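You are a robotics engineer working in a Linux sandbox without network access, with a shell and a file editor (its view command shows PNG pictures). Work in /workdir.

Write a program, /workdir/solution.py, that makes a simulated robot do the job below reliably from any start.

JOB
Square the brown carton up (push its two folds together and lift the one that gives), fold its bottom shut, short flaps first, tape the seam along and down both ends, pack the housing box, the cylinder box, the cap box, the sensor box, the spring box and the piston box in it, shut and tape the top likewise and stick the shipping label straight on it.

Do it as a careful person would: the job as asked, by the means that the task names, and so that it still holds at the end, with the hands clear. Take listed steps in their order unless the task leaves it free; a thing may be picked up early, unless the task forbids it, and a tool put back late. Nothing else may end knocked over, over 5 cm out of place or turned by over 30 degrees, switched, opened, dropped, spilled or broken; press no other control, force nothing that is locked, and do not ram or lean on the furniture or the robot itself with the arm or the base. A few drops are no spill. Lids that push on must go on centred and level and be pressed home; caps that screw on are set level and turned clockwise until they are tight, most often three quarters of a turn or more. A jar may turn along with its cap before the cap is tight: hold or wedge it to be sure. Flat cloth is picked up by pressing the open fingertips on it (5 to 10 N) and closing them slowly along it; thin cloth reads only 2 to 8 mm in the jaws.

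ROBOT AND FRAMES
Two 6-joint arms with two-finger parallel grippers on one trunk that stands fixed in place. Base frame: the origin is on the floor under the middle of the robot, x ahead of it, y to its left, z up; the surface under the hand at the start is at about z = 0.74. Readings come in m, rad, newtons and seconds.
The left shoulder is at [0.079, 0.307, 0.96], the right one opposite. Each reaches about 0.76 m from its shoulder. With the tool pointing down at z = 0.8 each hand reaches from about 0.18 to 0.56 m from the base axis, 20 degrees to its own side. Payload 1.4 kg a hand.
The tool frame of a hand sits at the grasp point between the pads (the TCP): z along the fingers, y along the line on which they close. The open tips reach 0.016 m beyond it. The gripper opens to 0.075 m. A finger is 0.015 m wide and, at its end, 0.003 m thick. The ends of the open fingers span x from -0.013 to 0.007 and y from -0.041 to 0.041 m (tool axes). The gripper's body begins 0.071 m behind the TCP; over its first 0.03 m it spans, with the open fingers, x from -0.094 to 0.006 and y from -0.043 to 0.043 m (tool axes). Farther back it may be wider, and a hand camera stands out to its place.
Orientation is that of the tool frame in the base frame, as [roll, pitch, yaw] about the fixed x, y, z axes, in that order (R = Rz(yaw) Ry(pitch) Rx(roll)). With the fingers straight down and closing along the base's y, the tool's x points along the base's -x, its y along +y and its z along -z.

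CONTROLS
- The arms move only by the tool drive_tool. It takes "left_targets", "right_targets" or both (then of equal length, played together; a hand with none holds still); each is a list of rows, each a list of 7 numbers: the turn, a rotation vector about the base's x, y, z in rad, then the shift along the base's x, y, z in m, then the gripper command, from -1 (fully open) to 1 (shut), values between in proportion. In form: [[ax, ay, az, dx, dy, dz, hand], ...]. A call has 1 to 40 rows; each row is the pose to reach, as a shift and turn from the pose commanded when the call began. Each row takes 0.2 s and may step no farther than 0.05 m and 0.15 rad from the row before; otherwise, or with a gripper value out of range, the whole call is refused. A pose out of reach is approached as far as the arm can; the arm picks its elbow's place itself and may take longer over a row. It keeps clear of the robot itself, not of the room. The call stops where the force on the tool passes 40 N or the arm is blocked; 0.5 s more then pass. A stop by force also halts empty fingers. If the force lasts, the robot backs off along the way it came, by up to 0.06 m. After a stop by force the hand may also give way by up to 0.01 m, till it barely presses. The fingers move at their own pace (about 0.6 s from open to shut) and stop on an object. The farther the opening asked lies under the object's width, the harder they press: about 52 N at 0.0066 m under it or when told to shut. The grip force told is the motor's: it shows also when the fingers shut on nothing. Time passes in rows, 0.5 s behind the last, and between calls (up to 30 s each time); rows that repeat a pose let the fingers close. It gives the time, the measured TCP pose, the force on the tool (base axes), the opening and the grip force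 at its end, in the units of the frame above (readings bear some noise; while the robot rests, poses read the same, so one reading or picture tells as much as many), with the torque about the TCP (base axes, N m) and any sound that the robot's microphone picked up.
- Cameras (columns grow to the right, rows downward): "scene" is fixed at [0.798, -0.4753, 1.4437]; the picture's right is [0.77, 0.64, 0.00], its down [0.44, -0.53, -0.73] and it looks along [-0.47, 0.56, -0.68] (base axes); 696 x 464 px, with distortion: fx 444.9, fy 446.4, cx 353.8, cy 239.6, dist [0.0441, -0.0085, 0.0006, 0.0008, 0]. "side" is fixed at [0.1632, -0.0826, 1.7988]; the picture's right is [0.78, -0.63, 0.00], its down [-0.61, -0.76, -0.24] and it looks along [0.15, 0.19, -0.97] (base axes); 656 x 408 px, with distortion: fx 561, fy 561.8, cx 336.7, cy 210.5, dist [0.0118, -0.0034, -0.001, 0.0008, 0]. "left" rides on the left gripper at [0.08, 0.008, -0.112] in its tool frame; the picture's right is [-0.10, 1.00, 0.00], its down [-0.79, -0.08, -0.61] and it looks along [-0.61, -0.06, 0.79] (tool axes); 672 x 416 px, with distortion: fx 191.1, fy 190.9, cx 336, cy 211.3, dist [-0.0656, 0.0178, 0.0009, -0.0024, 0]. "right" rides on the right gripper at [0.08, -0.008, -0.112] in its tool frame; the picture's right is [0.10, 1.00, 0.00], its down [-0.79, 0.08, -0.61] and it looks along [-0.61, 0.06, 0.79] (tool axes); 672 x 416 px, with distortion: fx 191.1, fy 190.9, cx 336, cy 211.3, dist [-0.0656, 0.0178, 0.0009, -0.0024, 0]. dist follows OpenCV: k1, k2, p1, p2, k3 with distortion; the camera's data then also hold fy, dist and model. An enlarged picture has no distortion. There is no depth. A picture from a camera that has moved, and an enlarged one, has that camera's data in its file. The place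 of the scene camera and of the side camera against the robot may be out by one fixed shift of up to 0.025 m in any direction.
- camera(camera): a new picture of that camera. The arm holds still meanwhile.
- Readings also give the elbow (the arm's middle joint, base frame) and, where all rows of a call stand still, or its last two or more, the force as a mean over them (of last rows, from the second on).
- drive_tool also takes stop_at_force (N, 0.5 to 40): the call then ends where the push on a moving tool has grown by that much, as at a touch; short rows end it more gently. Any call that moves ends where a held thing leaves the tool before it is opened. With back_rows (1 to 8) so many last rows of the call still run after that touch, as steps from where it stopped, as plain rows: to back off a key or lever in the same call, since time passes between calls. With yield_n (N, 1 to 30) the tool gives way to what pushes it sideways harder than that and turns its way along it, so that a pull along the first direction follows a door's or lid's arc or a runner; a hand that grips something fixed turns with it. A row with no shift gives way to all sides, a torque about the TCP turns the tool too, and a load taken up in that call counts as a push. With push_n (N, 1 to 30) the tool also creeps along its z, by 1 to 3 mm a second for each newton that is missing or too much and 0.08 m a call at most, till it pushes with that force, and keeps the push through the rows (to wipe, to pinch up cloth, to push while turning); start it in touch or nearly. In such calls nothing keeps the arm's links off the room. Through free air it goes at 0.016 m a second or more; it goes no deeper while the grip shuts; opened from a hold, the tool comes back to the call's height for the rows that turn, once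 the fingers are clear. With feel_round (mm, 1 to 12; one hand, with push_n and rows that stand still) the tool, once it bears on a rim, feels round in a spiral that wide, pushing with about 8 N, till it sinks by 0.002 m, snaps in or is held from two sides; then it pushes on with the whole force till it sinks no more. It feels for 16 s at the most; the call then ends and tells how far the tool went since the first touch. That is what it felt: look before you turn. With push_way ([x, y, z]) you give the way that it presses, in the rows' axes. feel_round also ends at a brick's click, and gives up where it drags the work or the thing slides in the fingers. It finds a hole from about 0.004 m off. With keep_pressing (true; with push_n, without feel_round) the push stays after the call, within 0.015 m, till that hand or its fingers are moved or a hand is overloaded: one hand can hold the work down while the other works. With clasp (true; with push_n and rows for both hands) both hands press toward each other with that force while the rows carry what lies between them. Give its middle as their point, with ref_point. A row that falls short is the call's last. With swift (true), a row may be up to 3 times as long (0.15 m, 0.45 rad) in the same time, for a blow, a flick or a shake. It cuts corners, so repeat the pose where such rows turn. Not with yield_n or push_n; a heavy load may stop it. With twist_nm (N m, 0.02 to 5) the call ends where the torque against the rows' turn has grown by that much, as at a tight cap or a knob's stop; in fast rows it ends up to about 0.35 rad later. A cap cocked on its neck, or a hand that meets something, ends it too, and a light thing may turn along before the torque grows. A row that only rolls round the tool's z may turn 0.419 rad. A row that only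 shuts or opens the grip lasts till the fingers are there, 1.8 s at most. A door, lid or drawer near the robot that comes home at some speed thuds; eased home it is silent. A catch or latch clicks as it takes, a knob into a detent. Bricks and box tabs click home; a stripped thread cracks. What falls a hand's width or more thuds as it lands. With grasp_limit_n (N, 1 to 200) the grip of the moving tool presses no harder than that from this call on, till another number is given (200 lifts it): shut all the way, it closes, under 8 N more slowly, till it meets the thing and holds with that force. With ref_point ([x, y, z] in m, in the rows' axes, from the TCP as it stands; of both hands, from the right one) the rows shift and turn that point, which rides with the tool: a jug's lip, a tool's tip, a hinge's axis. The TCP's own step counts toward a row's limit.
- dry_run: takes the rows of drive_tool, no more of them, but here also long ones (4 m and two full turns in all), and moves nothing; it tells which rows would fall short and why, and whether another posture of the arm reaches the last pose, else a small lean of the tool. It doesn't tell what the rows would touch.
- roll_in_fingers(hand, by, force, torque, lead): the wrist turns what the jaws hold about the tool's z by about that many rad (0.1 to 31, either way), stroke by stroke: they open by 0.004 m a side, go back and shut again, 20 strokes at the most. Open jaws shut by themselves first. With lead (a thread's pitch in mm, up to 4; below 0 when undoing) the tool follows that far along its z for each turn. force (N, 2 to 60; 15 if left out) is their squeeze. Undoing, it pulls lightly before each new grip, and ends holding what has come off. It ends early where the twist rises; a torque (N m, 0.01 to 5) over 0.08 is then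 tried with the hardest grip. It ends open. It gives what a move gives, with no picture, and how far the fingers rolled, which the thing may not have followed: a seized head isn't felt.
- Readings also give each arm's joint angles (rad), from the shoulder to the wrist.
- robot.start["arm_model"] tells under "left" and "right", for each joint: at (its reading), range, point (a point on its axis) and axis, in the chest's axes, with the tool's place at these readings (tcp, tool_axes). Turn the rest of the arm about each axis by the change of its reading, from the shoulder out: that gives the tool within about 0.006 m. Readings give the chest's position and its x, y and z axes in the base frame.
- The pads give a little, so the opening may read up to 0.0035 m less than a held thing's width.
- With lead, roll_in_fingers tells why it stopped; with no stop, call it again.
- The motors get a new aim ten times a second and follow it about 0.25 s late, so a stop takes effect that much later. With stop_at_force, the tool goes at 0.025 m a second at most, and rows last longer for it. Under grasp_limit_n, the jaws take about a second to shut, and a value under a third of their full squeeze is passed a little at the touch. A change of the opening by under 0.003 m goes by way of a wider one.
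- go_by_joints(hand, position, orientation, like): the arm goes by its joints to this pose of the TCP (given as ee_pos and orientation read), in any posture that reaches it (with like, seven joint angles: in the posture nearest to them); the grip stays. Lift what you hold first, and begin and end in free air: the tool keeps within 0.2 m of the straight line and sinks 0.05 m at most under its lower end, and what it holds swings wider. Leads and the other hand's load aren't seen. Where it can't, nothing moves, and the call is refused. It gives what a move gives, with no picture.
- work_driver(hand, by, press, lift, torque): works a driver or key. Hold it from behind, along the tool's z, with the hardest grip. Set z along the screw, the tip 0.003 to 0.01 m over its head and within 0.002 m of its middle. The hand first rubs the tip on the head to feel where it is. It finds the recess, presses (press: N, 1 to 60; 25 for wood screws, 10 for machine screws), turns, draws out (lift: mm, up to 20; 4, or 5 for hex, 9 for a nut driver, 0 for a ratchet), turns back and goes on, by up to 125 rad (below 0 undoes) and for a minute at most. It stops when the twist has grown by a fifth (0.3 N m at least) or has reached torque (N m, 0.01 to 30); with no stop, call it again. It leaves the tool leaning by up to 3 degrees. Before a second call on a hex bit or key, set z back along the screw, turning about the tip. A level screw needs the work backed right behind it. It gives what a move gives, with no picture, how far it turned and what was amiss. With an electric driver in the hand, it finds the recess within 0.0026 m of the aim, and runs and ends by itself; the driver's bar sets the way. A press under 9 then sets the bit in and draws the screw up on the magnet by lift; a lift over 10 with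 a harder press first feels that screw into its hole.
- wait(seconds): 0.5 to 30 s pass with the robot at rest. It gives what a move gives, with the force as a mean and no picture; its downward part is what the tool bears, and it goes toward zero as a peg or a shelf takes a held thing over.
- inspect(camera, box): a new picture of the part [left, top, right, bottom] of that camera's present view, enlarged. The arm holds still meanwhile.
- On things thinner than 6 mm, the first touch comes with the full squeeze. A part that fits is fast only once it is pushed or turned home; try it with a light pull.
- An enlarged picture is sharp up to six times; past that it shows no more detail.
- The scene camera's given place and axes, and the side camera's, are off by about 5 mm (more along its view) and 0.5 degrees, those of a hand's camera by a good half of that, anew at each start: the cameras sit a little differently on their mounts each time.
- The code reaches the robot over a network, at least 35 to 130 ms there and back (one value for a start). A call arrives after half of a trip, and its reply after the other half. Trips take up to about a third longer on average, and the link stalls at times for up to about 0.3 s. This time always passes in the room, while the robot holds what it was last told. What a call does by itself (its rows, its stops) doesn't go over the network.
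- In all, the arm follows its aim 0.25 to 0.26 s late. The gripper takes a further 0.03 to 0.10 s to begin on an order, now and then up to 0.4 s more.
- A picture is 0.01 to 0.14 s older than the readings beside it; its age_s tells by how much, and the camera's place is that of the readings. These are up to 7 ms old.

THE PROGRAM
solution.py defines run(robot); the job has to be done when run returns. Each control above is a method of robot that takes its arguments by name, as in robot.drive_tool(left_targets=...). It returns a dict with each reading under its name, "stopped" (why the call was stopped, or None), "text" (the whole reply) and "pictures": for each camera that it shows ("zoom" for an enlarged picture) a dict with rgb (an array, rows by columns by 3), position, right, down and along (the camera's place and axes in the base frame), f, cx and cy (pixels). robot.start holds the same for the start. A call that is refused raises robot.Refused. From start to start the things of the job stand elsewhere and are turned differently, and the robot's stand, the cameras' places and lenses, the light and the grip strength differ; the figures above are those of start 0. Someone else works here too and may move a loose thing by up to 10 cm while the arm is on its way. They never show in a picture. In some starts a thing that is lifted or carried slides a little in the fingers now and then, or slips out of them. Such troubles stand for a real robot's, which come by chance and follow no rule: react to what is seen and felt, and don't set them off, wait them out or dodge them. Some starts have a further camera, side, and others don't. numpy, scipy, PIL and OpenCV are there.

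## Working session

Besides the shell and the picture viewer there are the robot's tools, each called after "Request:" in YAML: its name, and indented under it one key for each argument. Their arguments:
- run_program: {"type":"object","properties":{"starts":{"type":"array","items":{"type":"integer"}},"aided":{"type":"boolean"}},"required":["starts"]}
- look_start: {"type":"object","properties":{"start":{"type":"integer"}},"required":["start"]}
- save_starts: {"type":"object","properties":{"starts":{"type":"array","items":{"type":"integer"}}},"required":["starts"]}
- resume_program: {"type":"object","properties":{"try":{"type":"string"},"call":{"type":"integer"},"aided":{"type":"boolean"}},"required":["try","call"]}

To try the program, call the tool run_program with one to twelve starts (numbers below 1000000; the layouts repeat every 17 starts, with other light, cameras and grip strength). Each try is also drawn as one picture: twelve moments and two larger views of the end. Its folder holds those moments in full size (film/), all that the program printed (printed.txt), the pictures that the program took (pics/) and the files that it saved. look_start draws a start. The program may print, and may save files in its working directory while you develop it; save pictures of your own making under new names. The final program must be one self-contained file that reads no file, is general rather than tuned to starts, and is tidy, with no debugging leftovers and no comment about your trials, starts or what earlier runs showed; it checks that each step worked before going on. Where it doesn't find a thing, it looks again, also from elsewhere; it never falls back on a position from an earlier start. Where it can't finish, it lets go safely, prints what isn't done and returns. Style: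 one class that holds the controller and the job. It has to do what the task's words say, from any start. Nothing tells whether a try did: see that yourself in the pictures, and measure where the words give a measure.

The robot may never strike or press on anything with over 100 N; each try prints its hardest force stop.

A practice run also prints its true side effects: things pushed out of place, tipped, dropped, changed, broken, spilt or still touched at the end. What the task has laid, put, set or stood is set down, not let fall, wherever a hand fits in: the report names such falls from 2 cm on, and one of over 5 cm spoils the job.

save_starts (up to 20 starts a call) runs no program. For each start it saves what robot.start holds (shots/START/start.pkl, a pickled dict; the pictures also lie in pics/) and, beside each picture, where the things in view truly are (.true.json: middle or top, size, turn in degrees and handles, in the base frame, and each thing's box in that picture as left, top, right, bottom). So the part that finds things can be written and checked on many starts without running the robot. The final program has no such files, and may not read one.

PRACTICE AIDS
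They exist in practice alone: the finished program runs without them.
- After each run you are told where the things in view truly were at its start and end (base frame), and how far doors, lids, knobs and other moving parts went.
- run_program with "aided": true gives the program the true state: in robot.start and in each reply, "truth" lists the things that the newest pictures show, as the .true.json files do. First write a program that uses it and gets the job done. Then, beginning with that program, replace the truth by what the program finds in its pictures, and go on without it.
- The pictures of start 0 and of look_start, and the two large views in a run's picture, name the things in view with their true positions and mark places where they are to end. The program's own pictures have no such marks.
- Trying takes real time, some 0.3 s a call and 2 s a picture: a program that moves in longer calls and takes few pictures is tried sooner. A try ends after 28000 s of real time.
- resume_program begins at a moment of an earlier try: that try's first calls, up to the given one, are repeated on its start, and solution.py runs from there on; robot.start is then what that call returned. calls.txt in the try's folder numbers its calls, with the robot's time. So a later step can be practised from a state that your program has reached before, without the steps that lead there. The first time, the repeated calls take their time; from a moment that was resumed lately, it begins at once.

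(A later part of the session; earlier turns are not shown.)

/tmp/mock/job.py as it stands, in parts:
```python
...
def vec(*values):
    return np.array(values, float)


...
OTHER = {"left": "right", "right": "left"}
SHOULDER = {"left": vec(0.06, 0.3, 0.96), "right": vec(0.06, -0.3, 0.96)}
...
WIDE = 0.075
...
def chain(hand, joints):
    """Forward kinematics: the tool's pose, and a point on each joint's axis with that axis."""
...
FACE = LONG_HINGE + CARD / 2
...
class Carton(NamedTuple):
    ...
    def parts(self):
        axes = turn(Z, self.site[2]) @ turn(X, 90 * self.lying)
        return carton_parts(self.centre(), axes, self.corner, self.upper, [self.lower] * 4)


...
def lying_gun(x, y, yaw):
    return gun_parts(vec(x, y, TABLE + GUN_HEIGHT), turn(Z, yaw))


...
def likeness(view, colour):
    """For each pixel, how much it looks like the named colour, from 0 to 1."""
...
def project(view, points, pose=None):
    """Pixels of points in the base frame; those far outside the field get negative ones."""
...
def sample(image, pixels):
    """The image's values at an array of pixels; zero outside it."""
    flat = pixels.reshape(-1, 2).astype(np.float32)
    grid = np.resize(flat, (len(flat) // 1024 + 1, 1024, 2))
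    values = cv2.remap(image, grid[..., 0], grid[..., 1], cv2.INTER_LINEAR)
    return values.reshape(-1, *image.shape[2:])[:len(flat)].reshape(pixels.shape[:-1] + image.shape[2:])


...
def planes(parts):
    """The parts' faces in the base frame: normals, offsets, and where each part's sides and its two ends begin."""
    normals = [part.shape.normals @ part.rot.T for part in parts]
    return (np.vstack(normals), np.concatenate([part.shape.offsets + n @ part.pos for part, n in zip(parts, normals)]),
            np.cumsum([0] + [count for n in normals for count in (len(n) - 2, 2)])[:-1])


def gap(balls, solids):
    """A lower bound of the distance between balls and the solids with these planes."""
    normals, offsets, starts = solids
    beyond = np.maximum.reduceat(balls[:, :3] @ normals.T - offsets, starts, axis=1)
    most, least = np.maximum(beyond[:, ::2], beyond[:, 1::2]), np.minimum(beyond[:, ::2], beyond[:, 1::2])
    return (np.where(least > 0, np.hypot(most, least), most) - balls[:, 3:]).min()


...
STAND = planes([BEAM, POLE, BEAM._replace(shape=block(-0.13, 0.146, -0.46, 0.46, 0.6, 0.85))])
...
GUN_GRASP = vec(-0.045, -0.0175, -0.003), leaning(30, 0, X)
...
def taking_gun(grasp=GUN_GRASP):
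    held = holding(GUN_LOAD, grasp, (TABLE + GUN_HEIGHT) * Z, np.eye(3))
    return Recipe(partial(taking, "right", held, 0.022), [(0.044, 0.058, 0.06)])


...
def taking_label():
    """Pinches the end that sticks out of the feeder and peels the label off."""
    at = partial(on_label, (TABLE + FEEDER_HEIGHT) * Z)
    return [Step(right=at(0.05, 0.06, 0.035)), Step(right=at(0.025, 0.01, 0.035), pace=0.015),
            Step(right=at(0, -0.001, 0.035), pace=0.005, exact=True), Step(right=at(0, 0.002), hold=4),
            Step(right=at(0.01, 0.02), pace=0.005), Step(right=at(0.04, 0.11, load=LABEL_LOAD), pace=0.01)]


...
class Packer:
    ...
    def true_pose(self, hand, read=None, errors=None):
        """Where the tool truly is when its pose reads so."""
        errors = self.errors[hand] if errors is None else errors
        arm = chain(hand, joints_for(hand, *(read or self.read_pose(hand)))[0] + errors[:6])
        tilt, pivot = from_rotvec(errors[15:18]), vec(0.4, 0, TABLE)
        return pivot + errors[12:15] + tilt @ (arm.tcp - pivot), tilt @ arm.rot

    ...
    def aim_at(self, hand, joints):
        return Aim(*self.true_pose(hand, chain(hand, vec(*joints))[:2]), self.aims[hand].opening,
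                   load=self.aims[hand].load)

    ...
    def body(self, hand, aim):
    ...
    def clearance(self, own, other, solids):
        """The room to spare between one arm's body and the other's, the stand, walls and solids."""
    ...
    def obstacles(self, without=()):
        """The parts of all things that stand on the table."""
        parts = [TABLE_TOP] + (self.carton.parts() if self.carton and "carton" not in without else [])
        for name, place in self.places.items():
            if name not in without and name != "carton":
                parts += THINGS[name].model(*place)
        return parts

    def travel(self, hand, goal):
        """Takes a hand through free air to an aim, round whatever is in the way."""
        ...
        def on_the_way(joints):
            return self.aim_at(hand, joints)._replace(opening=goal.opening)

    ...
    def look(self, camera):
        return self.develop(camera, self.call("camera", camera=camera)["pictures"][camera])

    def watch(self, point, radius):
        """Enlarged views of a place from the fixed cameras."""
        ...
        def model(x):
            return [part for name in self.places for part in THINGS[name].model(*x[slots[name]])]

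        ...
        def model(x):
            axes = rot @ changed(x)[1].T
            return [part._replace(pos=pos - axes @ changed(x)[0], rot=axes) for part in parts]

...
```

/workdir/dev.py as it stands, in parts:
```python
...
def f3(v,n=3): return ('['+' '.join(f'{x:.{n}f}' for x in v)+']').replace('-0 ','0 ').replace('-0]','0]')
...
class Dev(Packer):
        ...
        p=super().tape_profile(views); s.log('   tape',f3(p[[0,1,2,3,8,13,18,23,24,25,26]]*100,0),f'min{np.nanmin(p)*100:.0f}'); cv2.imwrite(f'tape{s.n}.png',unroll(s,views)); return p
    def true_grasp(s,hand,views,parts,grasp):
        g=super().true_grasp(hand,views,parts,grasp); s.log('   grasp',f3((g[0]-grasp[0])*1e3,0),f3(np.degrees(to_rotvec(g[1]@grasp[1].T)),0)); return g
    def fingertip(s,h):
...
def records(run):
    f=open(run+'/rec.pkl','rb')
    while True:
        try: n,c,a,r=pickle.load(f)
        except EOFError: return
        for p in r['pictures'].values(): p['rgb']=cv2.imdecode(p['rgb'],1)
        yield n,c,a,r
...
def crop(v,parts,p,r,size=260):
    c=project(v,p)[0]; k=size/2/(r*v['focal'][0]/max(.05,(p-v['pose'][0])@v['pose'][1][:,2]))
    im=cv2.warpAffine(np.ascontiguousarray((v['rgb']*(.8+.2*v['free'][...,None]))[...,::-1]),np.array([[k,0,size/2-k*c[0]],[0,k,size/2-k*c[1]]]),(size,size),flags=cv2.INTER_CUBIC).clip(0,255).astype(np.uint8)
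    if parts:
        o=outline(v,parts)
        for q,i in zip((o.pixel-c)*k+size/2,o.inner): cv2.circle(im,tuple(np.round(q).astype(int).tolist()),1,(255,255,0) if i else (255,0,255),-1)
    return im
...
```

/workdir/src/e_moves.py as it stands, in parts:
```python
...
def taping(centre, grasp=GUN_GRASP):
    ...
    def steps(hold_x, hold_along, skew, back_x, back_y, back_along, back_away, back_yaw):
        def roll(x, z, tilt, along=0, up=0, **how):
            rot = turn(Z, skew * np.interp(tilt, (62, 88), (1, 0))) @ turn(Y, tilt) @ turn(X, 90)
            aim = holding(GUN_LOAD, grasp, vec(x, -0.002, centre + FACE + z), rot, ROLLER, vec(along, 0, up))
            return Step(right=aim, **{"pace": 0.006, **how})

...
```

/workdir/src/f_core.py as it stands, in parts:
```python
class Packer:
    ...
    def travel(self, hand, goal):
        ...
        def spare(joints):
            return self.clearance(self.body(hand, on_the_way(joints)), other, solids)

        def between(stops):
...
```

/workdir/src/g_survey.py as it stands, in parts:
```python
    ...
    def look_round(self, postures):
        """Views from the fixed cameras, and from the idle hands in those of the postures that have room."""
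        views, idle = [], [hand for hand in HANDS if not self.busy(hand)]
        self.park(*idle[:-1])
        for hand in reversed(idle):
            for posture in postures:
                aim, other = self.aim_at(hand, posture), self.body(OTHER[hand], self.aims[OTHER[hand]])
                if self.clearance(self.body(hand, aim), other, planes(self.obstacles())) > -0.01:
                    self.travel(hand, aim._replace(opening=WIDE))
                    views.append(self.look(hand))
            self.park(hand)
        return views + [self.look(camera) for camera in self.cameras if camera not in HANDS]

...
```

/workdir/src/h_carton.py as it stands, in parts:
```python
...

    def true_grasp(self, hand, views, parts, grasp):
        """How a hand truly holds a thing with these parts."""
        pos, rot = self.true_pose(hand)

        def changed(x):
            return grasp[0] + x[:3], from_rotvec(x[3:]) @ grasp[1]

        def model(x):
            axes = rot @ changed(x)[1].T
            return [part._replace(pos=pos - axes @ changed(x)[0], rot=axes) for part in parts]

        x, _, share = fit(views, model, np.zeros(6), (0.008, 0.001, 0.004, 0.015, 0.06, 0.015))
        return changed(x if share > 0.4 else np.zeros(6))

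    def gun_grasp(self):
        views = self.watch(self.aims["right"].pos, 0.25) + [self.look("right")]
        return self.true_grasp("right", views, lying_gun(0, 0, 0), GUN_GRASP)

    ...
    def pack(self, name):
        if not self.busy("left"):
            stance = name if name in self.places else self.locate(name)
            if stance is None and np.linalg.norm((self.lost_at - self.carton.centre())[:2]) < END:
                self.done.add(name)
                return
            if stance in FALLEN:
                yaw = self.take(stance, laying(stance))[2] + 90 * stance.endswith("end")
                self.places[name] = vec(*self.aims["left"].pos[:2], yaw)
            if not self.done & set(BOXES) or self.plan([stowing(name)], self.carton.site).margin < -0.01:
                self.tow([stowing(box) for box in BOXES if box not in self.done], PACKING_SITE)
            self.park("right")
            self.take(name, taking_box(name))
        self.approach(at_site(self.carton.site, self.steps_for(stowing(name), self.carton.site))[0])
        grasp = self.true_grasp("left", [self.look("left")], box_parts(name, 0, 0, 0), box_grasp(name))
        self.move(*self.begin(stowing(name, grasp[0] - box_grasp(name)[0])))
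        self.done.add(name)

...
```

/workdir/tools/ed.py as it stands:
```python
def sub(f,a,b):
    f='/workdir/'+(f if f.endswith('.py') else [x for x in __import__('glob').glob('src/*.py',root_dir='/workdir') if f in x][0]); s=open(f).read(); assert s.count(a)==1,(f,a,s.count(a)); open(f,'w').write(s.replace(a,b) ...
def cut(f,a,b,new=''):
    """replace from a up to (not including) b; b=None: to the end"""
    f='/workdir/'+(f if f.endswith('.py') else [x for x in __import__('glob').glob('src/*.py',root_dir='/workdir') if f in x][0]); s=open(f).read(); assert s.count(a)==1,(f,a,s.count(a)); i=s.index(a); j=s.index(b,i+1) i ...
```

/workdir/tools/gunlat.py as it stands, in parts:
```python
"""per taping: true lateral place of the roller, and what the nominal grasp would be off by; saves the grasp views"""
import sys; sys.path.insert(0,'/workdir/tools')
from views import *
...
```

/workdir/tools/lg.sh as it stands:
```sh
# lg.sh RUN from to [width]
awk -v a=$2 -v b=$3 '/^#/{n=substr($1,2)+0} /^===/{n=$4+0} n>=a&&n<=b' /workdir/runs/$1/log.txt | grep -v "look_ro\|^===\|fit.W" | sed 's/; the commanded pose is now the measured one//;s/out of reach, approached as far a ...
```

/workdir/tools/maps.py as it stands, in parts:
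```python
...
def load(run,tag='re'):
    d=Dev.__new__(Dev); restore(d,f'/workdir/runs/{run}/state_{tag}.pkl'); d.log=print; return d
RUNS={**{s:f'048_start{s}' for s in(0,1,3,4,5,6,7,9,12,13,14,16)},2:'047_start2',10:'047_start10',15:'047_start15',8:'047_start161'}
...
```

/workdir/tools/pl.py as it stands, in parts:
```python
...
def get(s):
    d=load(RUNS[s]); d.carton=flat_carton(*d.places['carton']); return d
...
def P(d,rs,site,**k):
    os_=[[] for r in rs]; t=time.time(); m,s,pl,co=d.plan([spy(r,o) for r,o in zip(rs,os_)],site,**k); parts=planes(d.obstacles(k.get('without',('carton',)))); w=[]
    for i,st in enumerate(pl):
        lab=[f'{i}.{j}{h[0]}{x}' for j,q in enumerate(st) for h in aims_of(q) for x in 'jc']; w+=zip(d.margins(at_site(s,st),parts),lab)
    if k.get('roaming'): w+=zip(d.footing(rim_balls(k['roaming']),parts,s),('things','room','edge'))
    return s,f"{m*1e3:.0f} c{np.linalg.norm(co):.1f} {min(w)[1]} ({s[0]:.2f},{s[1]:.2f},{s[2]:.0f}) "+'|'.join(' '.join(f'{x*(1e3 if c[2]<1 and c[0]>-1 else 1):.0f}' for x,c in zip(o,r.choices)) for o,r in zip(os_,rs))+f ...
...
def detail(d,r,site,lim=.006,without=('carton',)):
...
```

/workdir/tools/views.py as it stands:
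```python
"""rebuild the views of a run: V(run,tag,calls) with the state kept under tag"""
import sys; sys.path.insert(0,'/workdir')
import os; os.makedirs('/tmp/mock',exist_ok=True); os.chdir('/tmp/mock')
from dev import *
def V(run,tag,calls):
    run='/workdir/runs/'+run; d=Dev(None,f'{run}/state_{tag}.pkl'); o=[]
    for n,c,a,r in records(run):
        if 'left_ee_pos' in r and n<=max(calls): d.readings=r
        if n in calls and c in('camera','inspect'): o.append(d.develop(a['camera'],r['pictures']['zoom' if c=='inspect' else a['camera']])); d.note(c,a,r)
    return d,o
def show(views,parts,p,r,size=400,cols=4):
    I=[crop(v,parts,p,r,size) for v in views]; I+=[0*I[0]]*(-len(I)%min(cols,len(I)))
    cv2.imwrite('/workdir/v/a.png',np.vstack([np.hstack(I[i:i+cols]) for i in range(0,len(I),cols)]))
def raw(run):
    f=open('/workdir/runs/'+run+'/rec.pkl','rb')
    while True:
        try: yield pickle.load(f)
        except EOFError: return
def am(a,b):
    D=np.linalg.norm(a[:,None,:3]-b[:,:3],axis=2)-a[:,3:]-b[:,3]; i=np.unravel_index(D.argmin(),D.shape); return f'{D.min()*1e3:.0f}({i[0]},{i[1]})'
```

```bash
cd /workdir; cat > /tmp/e1.py <<'E'
import sys; sys.path.insert(0,'/workdir/tools')
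from ed import *
sub('g_survey','''                aim, other = self.aim_at(hand, posture), self.body(OTHER[hand], self.aims[OTHER[hand]])
                if self.clearance(self.body(hand, aim), other, planes(self.obstacles())) > -0.01:
                    self.travel(hand, aim._replace(opening=WIDE))
''','''                aim = self.aim_at(hand, posture)._replace(opening=WIDE)
                own, other = self.body(hand, aim), self.body(OTHER[hand], self.aims[OTHER[hand]])
                if self.clearance(own, other, STAND) > -0.01 and gap(own.hand, planes(self.obstacles())) > 0.015:
                    self.travel(hand, aim)
''')
sub('f_core','''            return self.clearance(self.body(hand, on_the_way(joints)), other, solids)
''','''            off_axis = np.linalg.norm((chain(hand, joints).points[-1] - SHOULDER[hand])[:2])
            return min(self.clearance(self.body(hand, on_the_way(joints)), other, solids), off_axis - 0.11)
''')
sub('h_carton','''    def true_grasp(self, hand, views, parts, grasp):
        """How a hand truly holds a thing with these parts."""
        pos, rot = self.true_pose(hand)
''','''    def true_grasp(self, hand, parts, grasp):
        """How a hand truly holds a thing with these parts, as its own camera shows."""
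        views, (pos, rot) = [self.look(hand)], self.true_pose(hand)
''')
sub('h_carton','''        views = self.watch(self.aims["right"].pos, 0.25) + [self.look("right")]
        return self.true_grasp("right", views, lying_gun(0, 0, 0), GUN_GRASP)''','''        return self.true_grasp("right", lying_gun(0, 0, 0), GUN_GRASP)''')
sub('h_carton','self.true_grasp("left", [self.look("left")], box_parts','self.true_grasp("left", box_parts')
sub('e_moves','vec(x, -0.002, centre + FACE + z)','vec(x, 0.003, centre + FACE + z)')
sub('dev.py','''def true_grasp(s,hand,views,parts,grasp):
        g=super().true_grasp(hand,views,parts,grasp)''','''def true_grasp(s,hand,parts,grasp):
        g=super().true_grasp(hand,parts,grasp)''')
E
python3 /tmp/e1.py; sh tools/lg.sh 094_start116 128 260 170
```

```text
#130 perform L op2.9 R 
#131 perform LF[0 0 6] op2.9 Re[8 0 -4]F[3 1 10] fbf=90 kbf=26
#132 perform Le[-2 9 -7]F[0 1 18] Re[1 -4 -5]F[1 -1 11] carton[330 -104 861 -44 90] lbf=98 kbf=90
#133 perform Le[-2 9 -6]F[-1 1 18] R 
   fit2 0.67 [400 -55 -45] c89 [81 88 91 86] err[1 -3 0 -1]
   plan gun m-55  0s
FAIL seal-bottom RuntimeError('the gun is out of reach') seal:1992 take:1942
#137 let_go L R carton[326 -87 861 -45 90] lbf=95 kbf=53 fbf=53
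   fit3 0.55 [396 -37 -47] c88 [82 80 89 89] err[0 -1 0 -2]
   fit3 0.69 [397 -37 -46] c88 [94 51 94 51] err[0 -1 0 -1]
   fit3 0.83 [419 -39 -47] c87 [95 53 94 50] err[0 0 0 -1]
FAIL seal-bottom RuntimeError('the carton has moved') seal:1987 perform:1839 begin:1833
#189 let_go L R 
   fit3 0.73 [419 -40 -47] c88 [95 52 95 51] err[0 0 0 -1]
   fit3 0.79 [419 -39 -48] c88 [96 52 93 50] err[0 0 0 -2]
#202 perform Le[-11 2 -7]F[-4 2 19] Re[18 -3 -12]F[2 1 6] carton[344 -89 861 -46 90] fbf=90 kbf=90
#203 perform Le[-11 2 -7]F[0 0 19] Re[17 -3 -4]F[-1 -1 8] 
#204 perform Le[-9 5 -6]F[-1 0 18] Re[19 -1 -4]F[2 0 12] carton[347 -86 861 -46 90]
#205 perform Le[-9 5 -6]F[-1 -1 17] RF[-5 0 -4] 
   fit2 0.66 [419 -37 -48] c89 [90 91 92 86] err[1 -1 0 -2]
#212 take Re[0 1 3] op21.8 
#213 take RF[2 1 -6] op21.8 gun[428 -418 837 -97 2]
   plan taping. m-4  4s
#214 tape Re[-24 -190 -102] carton[351 -91 861 -46 90] fbf=80 kbf=82 !! stopped in row 17 (right hand): the held thing left the tool
FAIL seal-bottom RuntimeError('stopped in row 17 (right hand): the held thing left the tool') seal:1994 tape:2007 travel:1476 move:1336
#215 let_go Le[-6 6 -10] R carton[340 -80 861 -46 90] fbf=53 kbf=53
#216 park Le[-5 6 -9]F[4 -2 1] gun[603 -150 789 -79 90]
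   fit3 0.59 [411 -31 -47] c88 [82 82 81 78] err[0 0 0 -1]
   fit3 0.72 [411 -31 -47] c88 [95 51 94 51] err[0 -1 0 -1]
```

```bash
cd /workdir; sh tools/lg.sh 094_start116 217 999 150 | tail -22; grep -n "gun\[\|^err\|plan shutt" runs/094_start116/log.txt | cut -c1-230 | head; cat > /tmp/g7.py <<'E'
import sys; sys.path.insert(0,'/workdir/tools')
from views import *
from maps import load
print(sorted(os.path.basename(f)[6:-4] for f in glob.glob('/workdir/runs/094_start116/state*')))
for t in ('survey','tuck_bottom','fail136'):
    d=load('094_start116',t); print(t,d.places.get('gun'))
last=None
for n,c,a,r in raw('094_start116'):
    for t in r.get('truth') or []:
        if t['name']=='red tape gun' and t['centre']!=last: last=t['centre']; print(n,t['centre'],t['yaw'],t['tilt'],t['handles'])
E
python3 /tmp/g7.py; ls runs/094_start116 | grep -v "^fit\|^state"; ls runs/094_start116/film
```

```text
FAIL seal-bottom RuntimeError('the tape gun is not to be seen') seal:1981
#267 let_go L R 
FAIL recover RuntimeError('the carton is not as it should be') recover:2133 see:1792
#273 let_go L R 
FAIL seal-bottom RuntimeError('the tape gun is not to be seen') seal:1981
#318 let_go L R 
   fit3 0.48 [306 18 -61] c90 [98 55 90 46] err[1 -6 0 0]
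FAIL recover RuntimeError('the carton is not as it should be') recover:2133 see:1792
#324 let_go L R 
   fit3 0.47 [306 19 -61] c90 [96 56 91 46] err[1 -5 0 0]
FAIL recover RuntimeError('the carton is not as it should be') recover:2133 see:1792
STOPPED
23:err  car[14 -1 0] boa[17 4 0] hou[15 1 0] cyl[16 2 0] cap[15 1 0] spr[17 0 -3] pis[16 3 1] sen[16 2 0] gun[12 -1 0] lab[9 0 0]
72:   plan shuttin taping. rolling rolling towing. m6 [413 -51 -44] 72s
126:#213 take RF[2 1 -6] op21.8 gun[428 -418 837 -97 2]
132:#216 park Le[-5 6 -9]F[4 -2 1] gun[603 -150 789 -79 90]
['fail136', 'fail188', 'fail214', 'fail266', 'fail272', 'fail317', 'fail323', 'fail331', 'recover144', 'recover196', 'recover224', 'recover280', 'square_up', 'stand_up', 'survey', 'tuck_bottom']
survey [  0.44047931  -0.41552973 -97.31221584]
tuck_bottom [  0.43861673  -0.41751269 -97.83958827]
fail136 None
8 [0.428, -0.415, 0.769] -97.0 0 [[0.423, -0.32, 0.769]]
212 [0.427, -0.417, 0.77] -97.0 1 [[0.422, -0.323, 0.768]]
213 [0.428, -0.418, 0.837] -97.0 2 [[0.422, -0.323, 0.835]]
216 [0.603, -0.15, 0.789] -79.0 90 [[0.585, -0.058, 0.772]]
calls.txt
end.png
film
film.png
job.py
log.txt
pics
printed.txt
rec.pkl
solution.py
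00_0s.png
01_33s.png
02_78s.png
03_112s.png
04_170s.png
05_263s.png
06_347s.png
07_510s.png
08_633s.png
09_798s.png
10_1068s.png
11_1107s.png
```

```bash
cd /workdir; sh tools/lg.sh 094_start116 217 266 150 | head; ls runs/094_start116/pics | awk -F_ '$1>=208 && $1<=270' | tr '\n' ' '; python3 - <<'E'
import sys; sys.path.insert(0,'/workdir/tools')
from views import *
I=[]
for n,c,a,r in records('/workdir/runs/094_start116'):
    if n in(135,136,222,223,224,266) and c in('camera','inspect'):
        p=r['pictures']['zoom' if c=='inspect' else a['camera']]; print(n,c,a); I.append(cv2.resize(p['rgb'][...,::-1],(600,420)))
I+=[0*I[0]]*(-len(I)%3); cv2.imwrite('/workdir/v/a.png',np.vstack([np.hstack(I[i:i+3]) for i in range(0,len(I),3)]))
E
```

```text
FAIL seal-bottom RuntimeError('the tape gun is not to be seen') seal:1981
210_left.json 210_left.png 212_left.json 212_left.png 214_left.json 214_left.png 217_left.json 217_left.png 219_scene.json 219_scene.png 222_zoom.json 222_zoom.png 223_left.json 223_left.png 224_right.json 224_right.png 230_zoom.json 230_zoom.png 231_left.json 231_left.png 232_right.json 232_right.png 236_zoom.json 236_zoom.png 237_left.json 237_left.png 238_right.json 238_right.png 244_zoom.json 244_zoom.png 245_right.json 245_right.png 247_zoom.json 247_zoom.png 248_right.json 248_right.png 260_zoom.json 260_zoom.png 261_left.json 261_left.png 262_right.json 262_right.png 266_right.json 266_right.png 268_right.json 268_right.png 270_right.json 270_right.png 135 inspect {'camera': 'scene', 'box': [166, 102, 440, 378]}
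136 camera {'camera': 'right'}
222 inspect {'camera': 'scene', 'box': [172, 99, 446, 373]}
223 camera {'camera': 'left'}
224 camera {'camera': 'right'}
266 camera {'camera': 'scene'}
```

View /workdir/v/a.png

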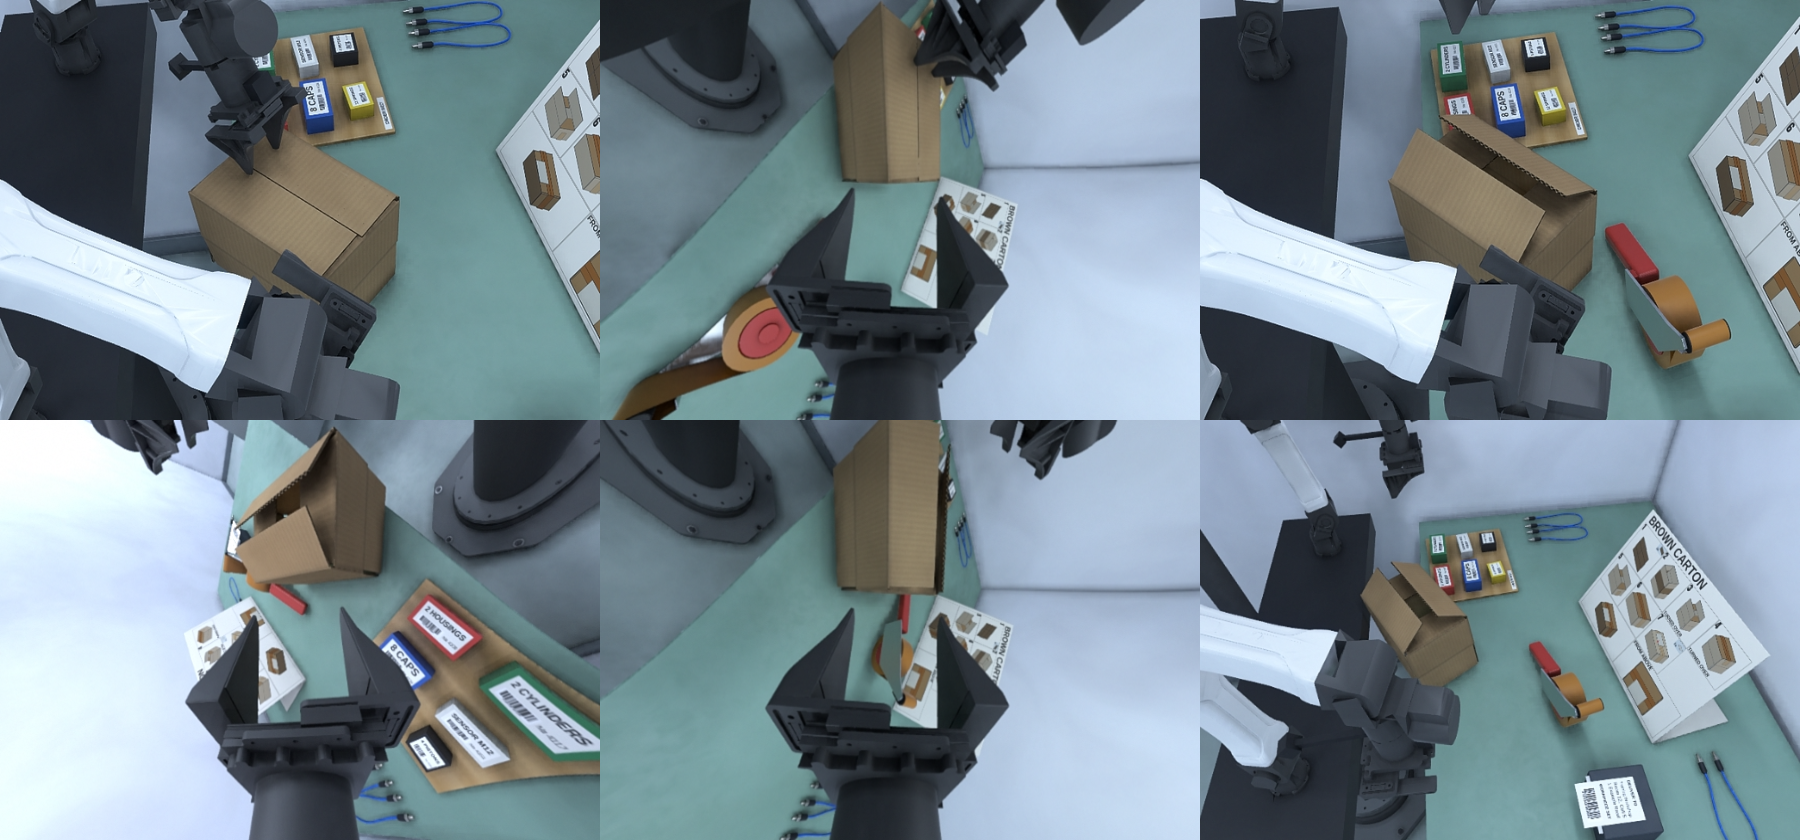

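```bash
cd /workdir; grep -n "FAIL" runs/094_start117/log.txt | cut -c1-120 | head -4; grep "=== fail" runs/094_start117/log.txt | head -4; sh tools/lg.sh 094_start115 140 190 170
```

```text
204:FAIL pack-piston RuntimeError('the piston is not where it was') pack:2054 take:1935
230:FAIL pack-piston RuntimeError('the piston is not where it was') pack:2054 take:1935
257:FAIL pack-piston RuntimeError('the piston is not where it was') pack:2054 take:1935
283:FAIL pack-piston RuntimeError('the piston is not where it was') pack:2054 take:1935
=== fail334 call 334 t=1003 real=1074 cpu=158
=== fail384 call 384 t=1166 real=1185 cpu=166
=== fail434 call 434 t=1323 real=1291 cpu=174
=== fail483 call 483 t=1479 real=1396 cpu=180
#146 perform Le[-3 2 3] Re[0 -7 -1] rbf=170 lbf=172 lw=89
#147 perform L RF[-7 -4 -5] lbf=96 rbf=94
   fit4 0.80 [348 35 -79] c89 [92 -2 93 0] err[1 0 0 0]
   fit4 0.54 [348 35 -79] c90 [0 -2 1 0] err[1 0 0 0]
   plan shuttin taping. rolling rolling towing. m-0 [406 2 -40] 59s
   fit3 0.79 [348 34 -79] c90 [91 0 91 1] err[0 0 0 0]
#159 perform L op2.6 carton[276 22 861 -78 90] lw=87
#160 perform LF[-8 4 -5] carton[358 -52 861 -40 90]
   fit4 0.75 [404 6 -40] c87 [90 1 91 -1] err[2 1 0 0]
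   fit4 0.72 [404 7 -40] c87 [89 2 90 0] err[1 1 0 0]
#173 perform L op2.7 R 
#174 perform LF[-1 1 5] op2.7 Re[6 -2 -2]F[3 0 11] fbf=90 kbf=26
#175 perform Le[11 32 -11]F[4 1 16] Re[-3 -10 -5]F[0 -3 14] carton[349 -61 860 -40 90] lbf=101 kbf=30
#176 perform Le[11 33 -11]F[3 2 16] RF[-3 -1 -4] lbf=99 fbf=53
   fit3 0.59 [395 -2 -41] c88 [79 82 88 98] err[2 1 0 -1]
   plan gun m5  0s
#185 take Re[1 0 4] op21.6 
#186 take RF[0 1 -6] op21.6 gun[406 -364 837 -94 2]
   plan taping. m1  3s
#187 tape Re[-1 3 0]F[-5 -3 -10] op21.6 gun[538 -116 1081 -53 88]
   grasp [-1 0 2] [0 1 0]
   plan taping. m1  3s
```

```bash
cd /workdir; cat > /tmp/g8.py <<'E'
import sys; sys.path.insert(0,'/workdir/tools')
from views import *
print([(n,a.get('camera')) for n,c,a,r in raw('094_start117') if 326<n<336],[(n,a.get('camera')) for n,c,a,r in raw('094_start115') if 176<n<182])
d,vs=V('094_start117','pack-spring',[332,333,334]); p=d.places['piston']; P=THINGS['piston'].model(*p)
I=[crop(v,P,P[0].pos,.08,400) for v in vs]
for v in vs: print(v['camera'],fit([v],lambda x:THINGS['piston'].model(*x),p,PLACE_DOUBT)[2],f3(sample(v['tone'],project(v,P[0].pos+vec(0,0,.03)+P[0].rot@vec(.023,.02,0)))[0],2))
I.append(crop({**vs[-1],'rgb':np.dstack([likeness(vs[-1],'black')*255]*3)},P,P[0].pos,.08,400))
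d,vs=V('094_start115','tuck_bottom',[178,179,180]); I+=[crop(v,None,vec(.395,0,.9),.17,400) for v in vs]
I+=[0*I[0]]*(-len(I)%4); cv2.imwrite('/workdir/v/a.png',np.vstack([np.hstack(I[i:i+4]) for i in range(0,len(I),4)]))
E
python3 /tmp/g8.py
```

```text
[(327, 'side'), (328, 'left'), (329, None), (330, None), (331, None), (332, 'scene'), (333, 'side'), (334, 'left'), (335, None)] [(177, None), (178, 'scene'), (179, 'side'), (180, 'right'), (181, None)]
scene 0.0 [-0.02 0.03 0.18]
side 0.0 [-0.01 0.01 -0.51]
left 0.39473684210526316 [0.15 -0.21 -1.33]
```

View /workdir/v/a.png

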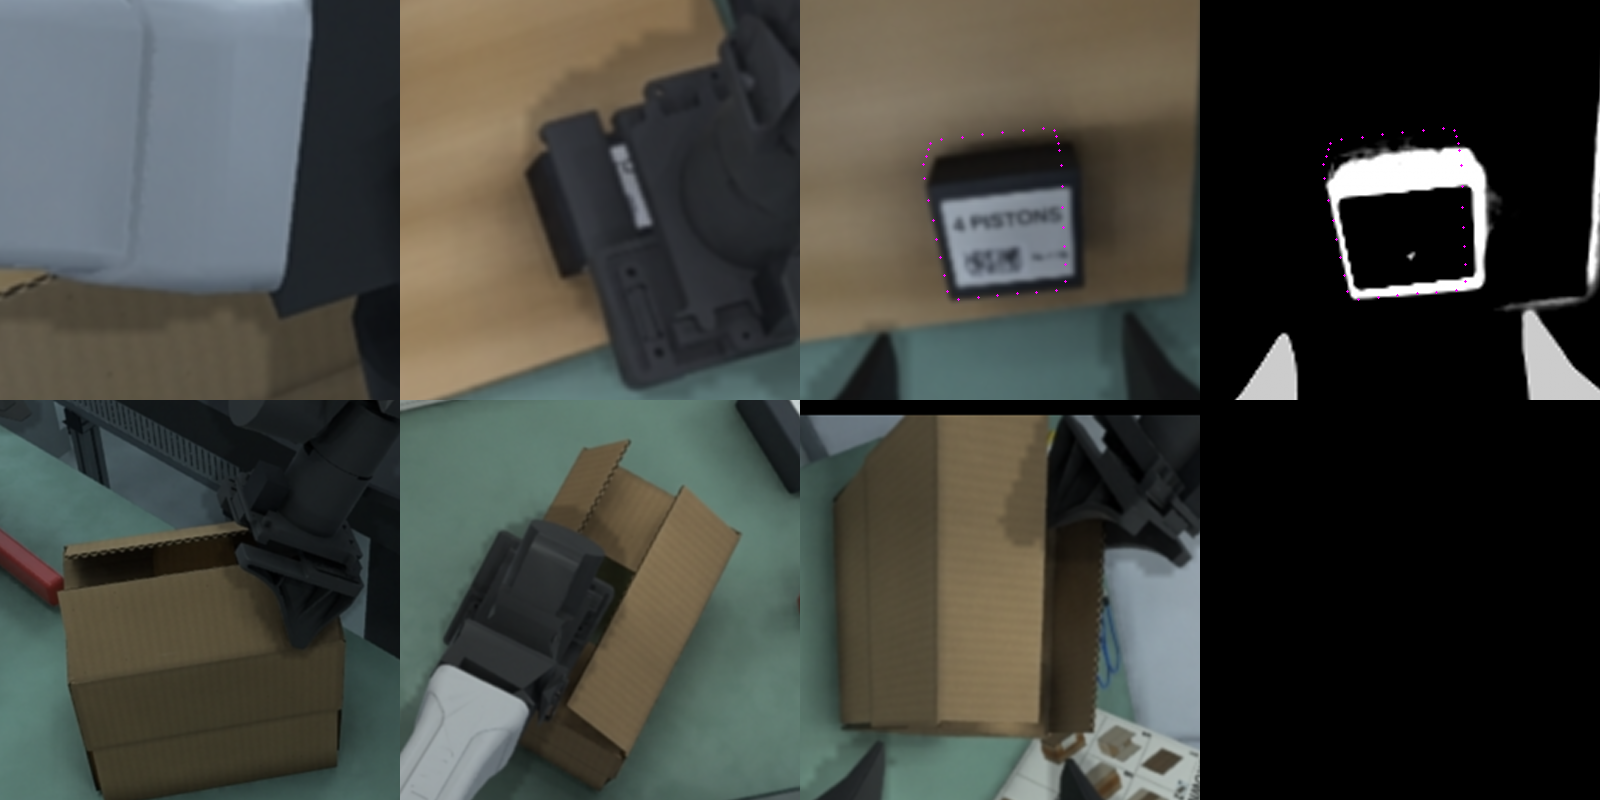

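```bash
cd /workdir; cat tools/pl.py; cat src/d_aims.py | sed -n 1,112p
```

```text
import sys; sys.path.insert(0,'/workdir/tools')
from maps import *
from multiprocessing import Pool
def get(s):
    d=load(RUNS[s]); d.carton=flat_carton(*d.places['carton']); return d
def spy(r,o):
    def f(*a): o[:]=a; return r.steps(*a)
    return Recipe(f,r.choices)
def P(d,rs,site,**k):
    os_=[[] for r in rs]; t=time.time(); m,s,pl,co=d.plan([spy(r,o) for r,o in zip(rs,os_)],site,**k); parts=planes(d.obstacles(k.get('without',('carton',)))); w=[]
    for i,st in enumerate(pl):
        lab=[f'{i}.{j}{h[0]}{x}' for j,q in enumerate(st) for h in aims_of(q) for x in 'jc']; w+=zip(d.margins(at_site(s,st),parts),lab)
    if k.get('roaming'): w+=zip(d.footing(rim_balls(k['roaming']),parts,s),('things','room','edge'))
    return s,f"{m*1e3:.0f} c{np.linalg.norm(co):.1f} {min(w)[1]} ({s[0]:.2f},{s[1]:.2f},{s[2]:.0f}) "+'|'.join(' '.join(f'{x*(1e3 if c[2]<1 and c[0]>-1 else 1):.0f}' for x,c in zip(o,r.choices)) for o,r in zip(os_,rs))+f' {time.time()-t:.0f}s'
def allof(f):
    S=[int(a) for a in sys.argv[1:]] or [s for s in sorted(RUNS) if s!=2]
    for s,o in zip(S,Pool(2).imap(f,S)): print(s,o,flush=True)
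def detail(d,r,site,lim=.006,without=('carton',)):
    st=at_site(site,d.plan([r],site,without).steps[0]); sol=planes(d.obstacles(without)); B={}
    for i,s in enumerate(st):
        B.update({h:d.body(h,a) for h,a in aims_of(s).items()})
        for h,a in aims_of(s).items():
            b=B[h]; o=B.get(OTHER[h]); real=np.vstack([b.hand,b.links]); n=len(b.told)-2
            if min(b.room*.1,d.clearance(b,o,sol))>lim: continue
            G={'j':b.room*.1,'sol':gap(real,sol),'room':(on_floor(d.room,real)-1.55*real[:,3]).min()}
            for nm,S in(('beam',STAND),('pole',planes([POLE]))):
                for k,X_ in dict(f=b.hand[:n-7],w=b.hand[n-7:n-4],c=b.hand[n-4:n],load=b.hand[n:-2],m=b.hand[-2:],tf=b.told[:-9],tw=b.told[-9:-6],tc=b.told[-6:-2],l=b.links[-3:]).items():
                    if len(X_): G[nm+'-'+k]=gap(X_,S)-(.028 if k in('tf','tw','tc','l','m') else .012)
            if o: G.update(real=apart(real,np.vstack([o.hand,o.links]))-.01,told=apart(*(np.vstack([q.told,q.hand[-2:]]) for q in(b,o)))-.013,ll=apart(b.links,o.links)-.05,lt=apart(b.links,o.told)-.05,tl=apart(b.told,o.links)-.05)
            print(i,h[0],' '.join(f'{k}:{v*1e3:.0f}' for k,v in G.items() if v<lim))

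# ---------------------------------------------------------------- what the hands aim for

# What a hand carries: its name, balls, weight and centre of gravity in the tool frame, and the squeeze it may get.
FULL_SQUEEZE, BOX_SQUEEZE = 200, 28
Load = namedtuple("Load", "name balls weight centre squeeze", defaults=(FULL_SQUEEZE,))
NO_LOAD = Load("", np.zeros((0, 4)), 0, ZERO)

# A true pose of the tool, its opening, the force that it exerts at a point of its own frame, and a torque.
Aim = namedtuple("Aim", "pos rot opening force at torque load", defaults=(0, ZERO, TIP, ZERO, NO_LOAD))

# Aims that the hands reach together, at `pace` metres a row, and keep for `hold` rows. `grips` is the width of what
# they must then have between their fingers, and `short` how far above the aims they may stay at most.
# An `exact` step is corrected by the readings.
Step = namedtuple("Step", "left right pace hold grips short exact", defaults=(None, None, 0.03, 0, None, None, False))

# A function that gives steps in the frame of a site, and its arguments' least, best and greatest values.
Recipe = namedtuple("Recipe", "steps choices")
Plan = namedtuple("Plan", "margin site steps costs")

# An arm as balls: the hand with its load where it truly is, the hand where it is told to go, and the links;
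# and the room that its joints have left, in radians.
Body = namedtuple("Body", "hand told links room")


def hull(points):
    return cv2.approxPolyDP(cv2.convexHull(np.float32(points)[:, :2].copy()), 0.002, True)[:, 0]


def rim_balls(carton):
    """Balls round the foot of the carton's outline, in the frame of its site."""
    corners = np.vstack([part.shape.starts @ part.rot.T + part.pos for part in carton._replace(site=ZERO).parts()])
    points = np.vstack(np.linspace(hull(corners), np.roll(hull(corners), 1, 0), 12))
    return np.array([(*point, TABLE + z, 0.005) for point in points for z in (0.003, 0.033)])


def shadow(balls, height):
    """An upright solid round those of the balls that reach below this height."""
    rings = [ball[:3] + ball[3] * heading(angle) for ball in balls if ball[2] - ball[3] < height
             for angle in range(0, 360, 45)]
    return Part(prism(hull(rings), 0, height), ZERO, np.eye(3), "")


def touching(point, rot, opening=0, force=ZERO, at=TIP, torque=ZERO, load=NO_LOAD):
    """The aim that brings the tool's point `at` to the given point."""
    return Aim(point - rot @ at, rot, opening, force, at, torque, load)


def shifted(aim, by, **changes):
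    """The aim moved aside, exerting no force."""
    return aim._replace(**{"pos": aim.pos + by, "force": ZERO, "torque": ZERO, **changes})


def blend(start, end, share):
    pos, force, at, torque = (getattr(start, name) * (1 - share) + getattr(end, name) * share
                              for name in ("pos", "force", "at", "torque"))
    rot = from_rotvec(share * to_rotvec(end.rot @ start.rot.T)) @ start.rot
    return Aim(pos, rot, end.opening, force, at, torque, end.load)


def loaded(hand, aim, joints):
    """The joint angles to ask for in place of these, so that the soft joints bear the aim's load and force."""
    joints = np.clip(joints, *JOINT_RANGE.T)
    if not (aim.force.any() or aim.load.weight):
        return joints
    arm, weight = chain(hand, joints), aim.load.weight * Z
    moments = (aim.torque + cross(arm.rot @ aim.at, aim.force) + cross(arm.rot @ aim.load.centre, weight)
               + cross((arm.tcp - arm.points).T, aim.force + weight).T)
    return joints + (arm.axes * moments).sum(1) / JOINT_STIFFNESS


def aims_of(step):
    return {hand: aim for hand, aim in zip(HANDS, step) if aim}


def at_site(site, steps, height=0.0):
    """Steps given in the frame of a site on the table (x, y, yaw), in the base frame."""
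    origin, rot = vec(*site[:2], height), turn(Z, site[2])
    return [step._replace(**{hand: aim._replace(pos=origin + rot @ aim.pos, rot=rot @ aim.rot,
                                                force=rot @ aim.force, torque=rot @ aim.torque)
                             for hand, aim in aims_of(step).items()}) for step in steps]


def seen_from(site, other):
    """One site in the frame of another."""
    return vec(*(turn(Z, -site[2])[:2, :2] @ np.subtract(other, site)[:2]), wrap(other[2] - site[2]))


def alike(site, other):
    return np.abs(seen_from(site, other) / (0.012, 0.012, 8)).max() < 1


def planes(parts):
    """The parts' faces in the base frame: normals, offsets, and where each part's sides and its two ends begin."""
    normals = [part.shape.normals @ part.rot.T for part in parts]
    return (np.vstack(normals), np.concatenate([part.shape.offsets + n @ part.pos for part, n in zip(parts, normals)]),
            np.cumsum([0] + [count for n in normals for count in (len(n) - 2, 2)])[:-1])


def gap(balls, solids):
    """A lower bound of the distance between balls and the solids with these planes."""
    normals, offsets, starts = solids
    beyond = np.maximum.reduceat(balls[:, :3] @ normals.T - offsets, starts, axis=1)
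    most, least = np.maximum(beyond[:, ::2], beyond[:, 1::2]), np.minimum(beyond[:, ::2], beyond[:, 1::2])
    return (np.where(least > 0, np.hypot(most, least), most) - balls[:, 3:]).min()


BEAM = Part(block(-0.13, 0.13, -0.46, 0.46, 0.86, 0.9), np.zeros(3), np.eye(3), "")
POLE = Part(disc(0, 0, 0.01, 0, 2), np.zeros(3), np.eye(3), "")
STAND = planes([BEAM, POLE, BEAM._replace(shape=block(-0.13, 0.146, -0.46, 0.46, 0.6, 0.85))])
TABLE_TOP = Part(block(-1, 2, -2, 2, 0, TABLE - 0.02), np.zeros(3), np.eye(3), "")
EASE = 0.012
```

```bash
mkdir -p /tmp/w; cd /tmp/w; cat > /tmp/g9.py <<'E'
import sys; sys.path.insert(0,'/workdir/tools')
from pl import *
def rep(nm,d):
    p=d.places['label']; r=Recipe(taking_label,[]) if not isinstance(taking_label(),Recipe) else taking_label()
    print(nm,f3(p),P(d,[r],p,without=('label','board','carton'))[1],'gun',f3(d.places['gun']),P(d,[taking_gun()],d.places['gun'],without=('gun','board','carton'))[1][:14])
for s in sorted(RUNS): rep(s,get(s))
d=load('094_start111','seal-top'); rep(111,d); detail(d,Recipe(taking_label,[]),d.places['label'],without=('label','board')); print(d.carton)
E
python3 /tmp/g9.py; grep "^err" /workdir/runs/094_start111/log.txt
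```

```text
0 [0.445 -0.286 -29.936] 47 c0.0 0.1rj (0.44,-0.29,-30)  0s gun [0.248 -0.430 -88.805] -4 c4.1 0.1rc 
1 [0.593 -0.374 14.497] 3 c2.1 0.0rj (0.59,-0.37,14)  0s gun [0.390 -0.497 -82.496] 10 c0.5 0.1rj 
err  car[1 -3 0] boa[3 2 1] hou[2 0 -1] cyl[2 -1 0] cap[1 0 0] spr[-1 -3 2] pis[1 -2 0] sen[2 -1 -1] gun[4 -3 0] lab[2 -1 0]Traceback (most recent call last):
  File "/tmp/g9.py", line 6, in <module>
    for s in sorted(RUNS): rep(s,get(s))
                           ~~~^^^^^^^^^^
  File "/tmp/g9.py", line 5, in rep
    print(nm,f3(p),P(d,[r],p,without=('label','board','carton'))[1],'gun',f3(d.places['gun']),P(d,[taking_gun()],d.places['gun'],without=('gun','board','carton'))[1][:14])
                                                                             ~~~~~~~~^^^^^^^
KeyError: 'gun'
```

```bash
cd /tmp/w; sed -i "s/for s in sorted(RUNS): rep/for s in sorted(set(RUNS)-{2}): rep/" /tmp/g9.py; python3 /tmp/g9.py | sed 's/ 0s//;s/([-0-9.,]*) //'
```

```text
0 [0.445 -0.286 -29.936] 47 c0.0 0.1rj  gun [0.248 -0.430 -88.805] -4 c4.1 0.1rc 
1 [0.593 -0.374 14.497] 3 c2.1 0.0rj  gun [0.390 -0.497 -82.496] 10 c0.5 0.1rj 
3 [0.599 -0.292 17.737] 21 c0.0 0.0rj  gun [0.391 -0.418 -96.471] 5 c1.4 0.3rc (
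4 [0.502 -0.463 -16.488] 17 c0.0 0.0rj  gun [0.368 -0.482 -88.905] 9 c0.3 0.4rc (
5 [0.595 -0.411 -16.537] 48 c0.0 0.3rj  gun [0.438 -0.463 -79.918] 13 c0.0 0.0rj 
6 [0.558 -0.456 -8.304] 35 c0.0 0.0rj  gun [0.381 -0.522 -109.641] 24 c0.0 0.3rc 
7 [0.630 -0.505 18.524] -25 c24.5 0.0rj  gun [0.461 -0.546 -104.855] 6 c1.1 0.3rc (
8 [0.576 -0.386 -12.925] 48 c0.0 0.0rj  gun [0.405 -0.534 -97.082] 18 c0.0 0.3rc 
9 [0.531 -0.425 30.734] -65 c53.6 0.0rj  gun [0.340 -0.426 -81.373] 27 c0.0 0.3rc 
10 [0.476 -0.301 -19.634] 33 c0.0 0.1rj  gun [0.305 -0.343 -74.467] 22 c0.0 0.1rc 
12 [0.565 -0.293 -2.702] 42 c0.0 0.0rj  gun [0.411 -0.364 -92.234] 15 c0.0 0.3rc 
13 [0.547 -0.283 15.515] 24 c0.0 0.0rj  gun [0.394 -0.363 -93.414] 27 c0.0 0.3rc 
14 [0.648 -0.409 -0.744] 24 c0.0 0.0rj  gun [0.443 -0.414 -96.990] 27 c0.0 0.3rc 
15 [0.594 -0.469 -32.312] 60 c0.0 0.0rj  gun [0.419 -0.516 -86.553] 13 c0.0 0.1rj 
16 [0.441 -0.273 -19.647] 31 c0.0 0.1rj  gun [0.269 -0.397 -99.646] 25 c0.0 0.3rc 
111 [0.532 -0.425 30.847] -65 c54.0 0.0rj  gun [0.340 -0.435 -78.260] 27 c0.0 0.3rc 
   plan taking_ m-65 
0 r j:-65
1 r j:-55
2 r j:-46
3 r j:-46
4 r j:-49
5 r j:-61
Carton(site=array([  0.43081085,  -0.10202913, -42.26244334]), corner=np.float64(91.94405989251679), upper=array([80.11028675, 87.11046716, 80.19416824, 85.2443812 ]), lower=90, lying=False)
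```

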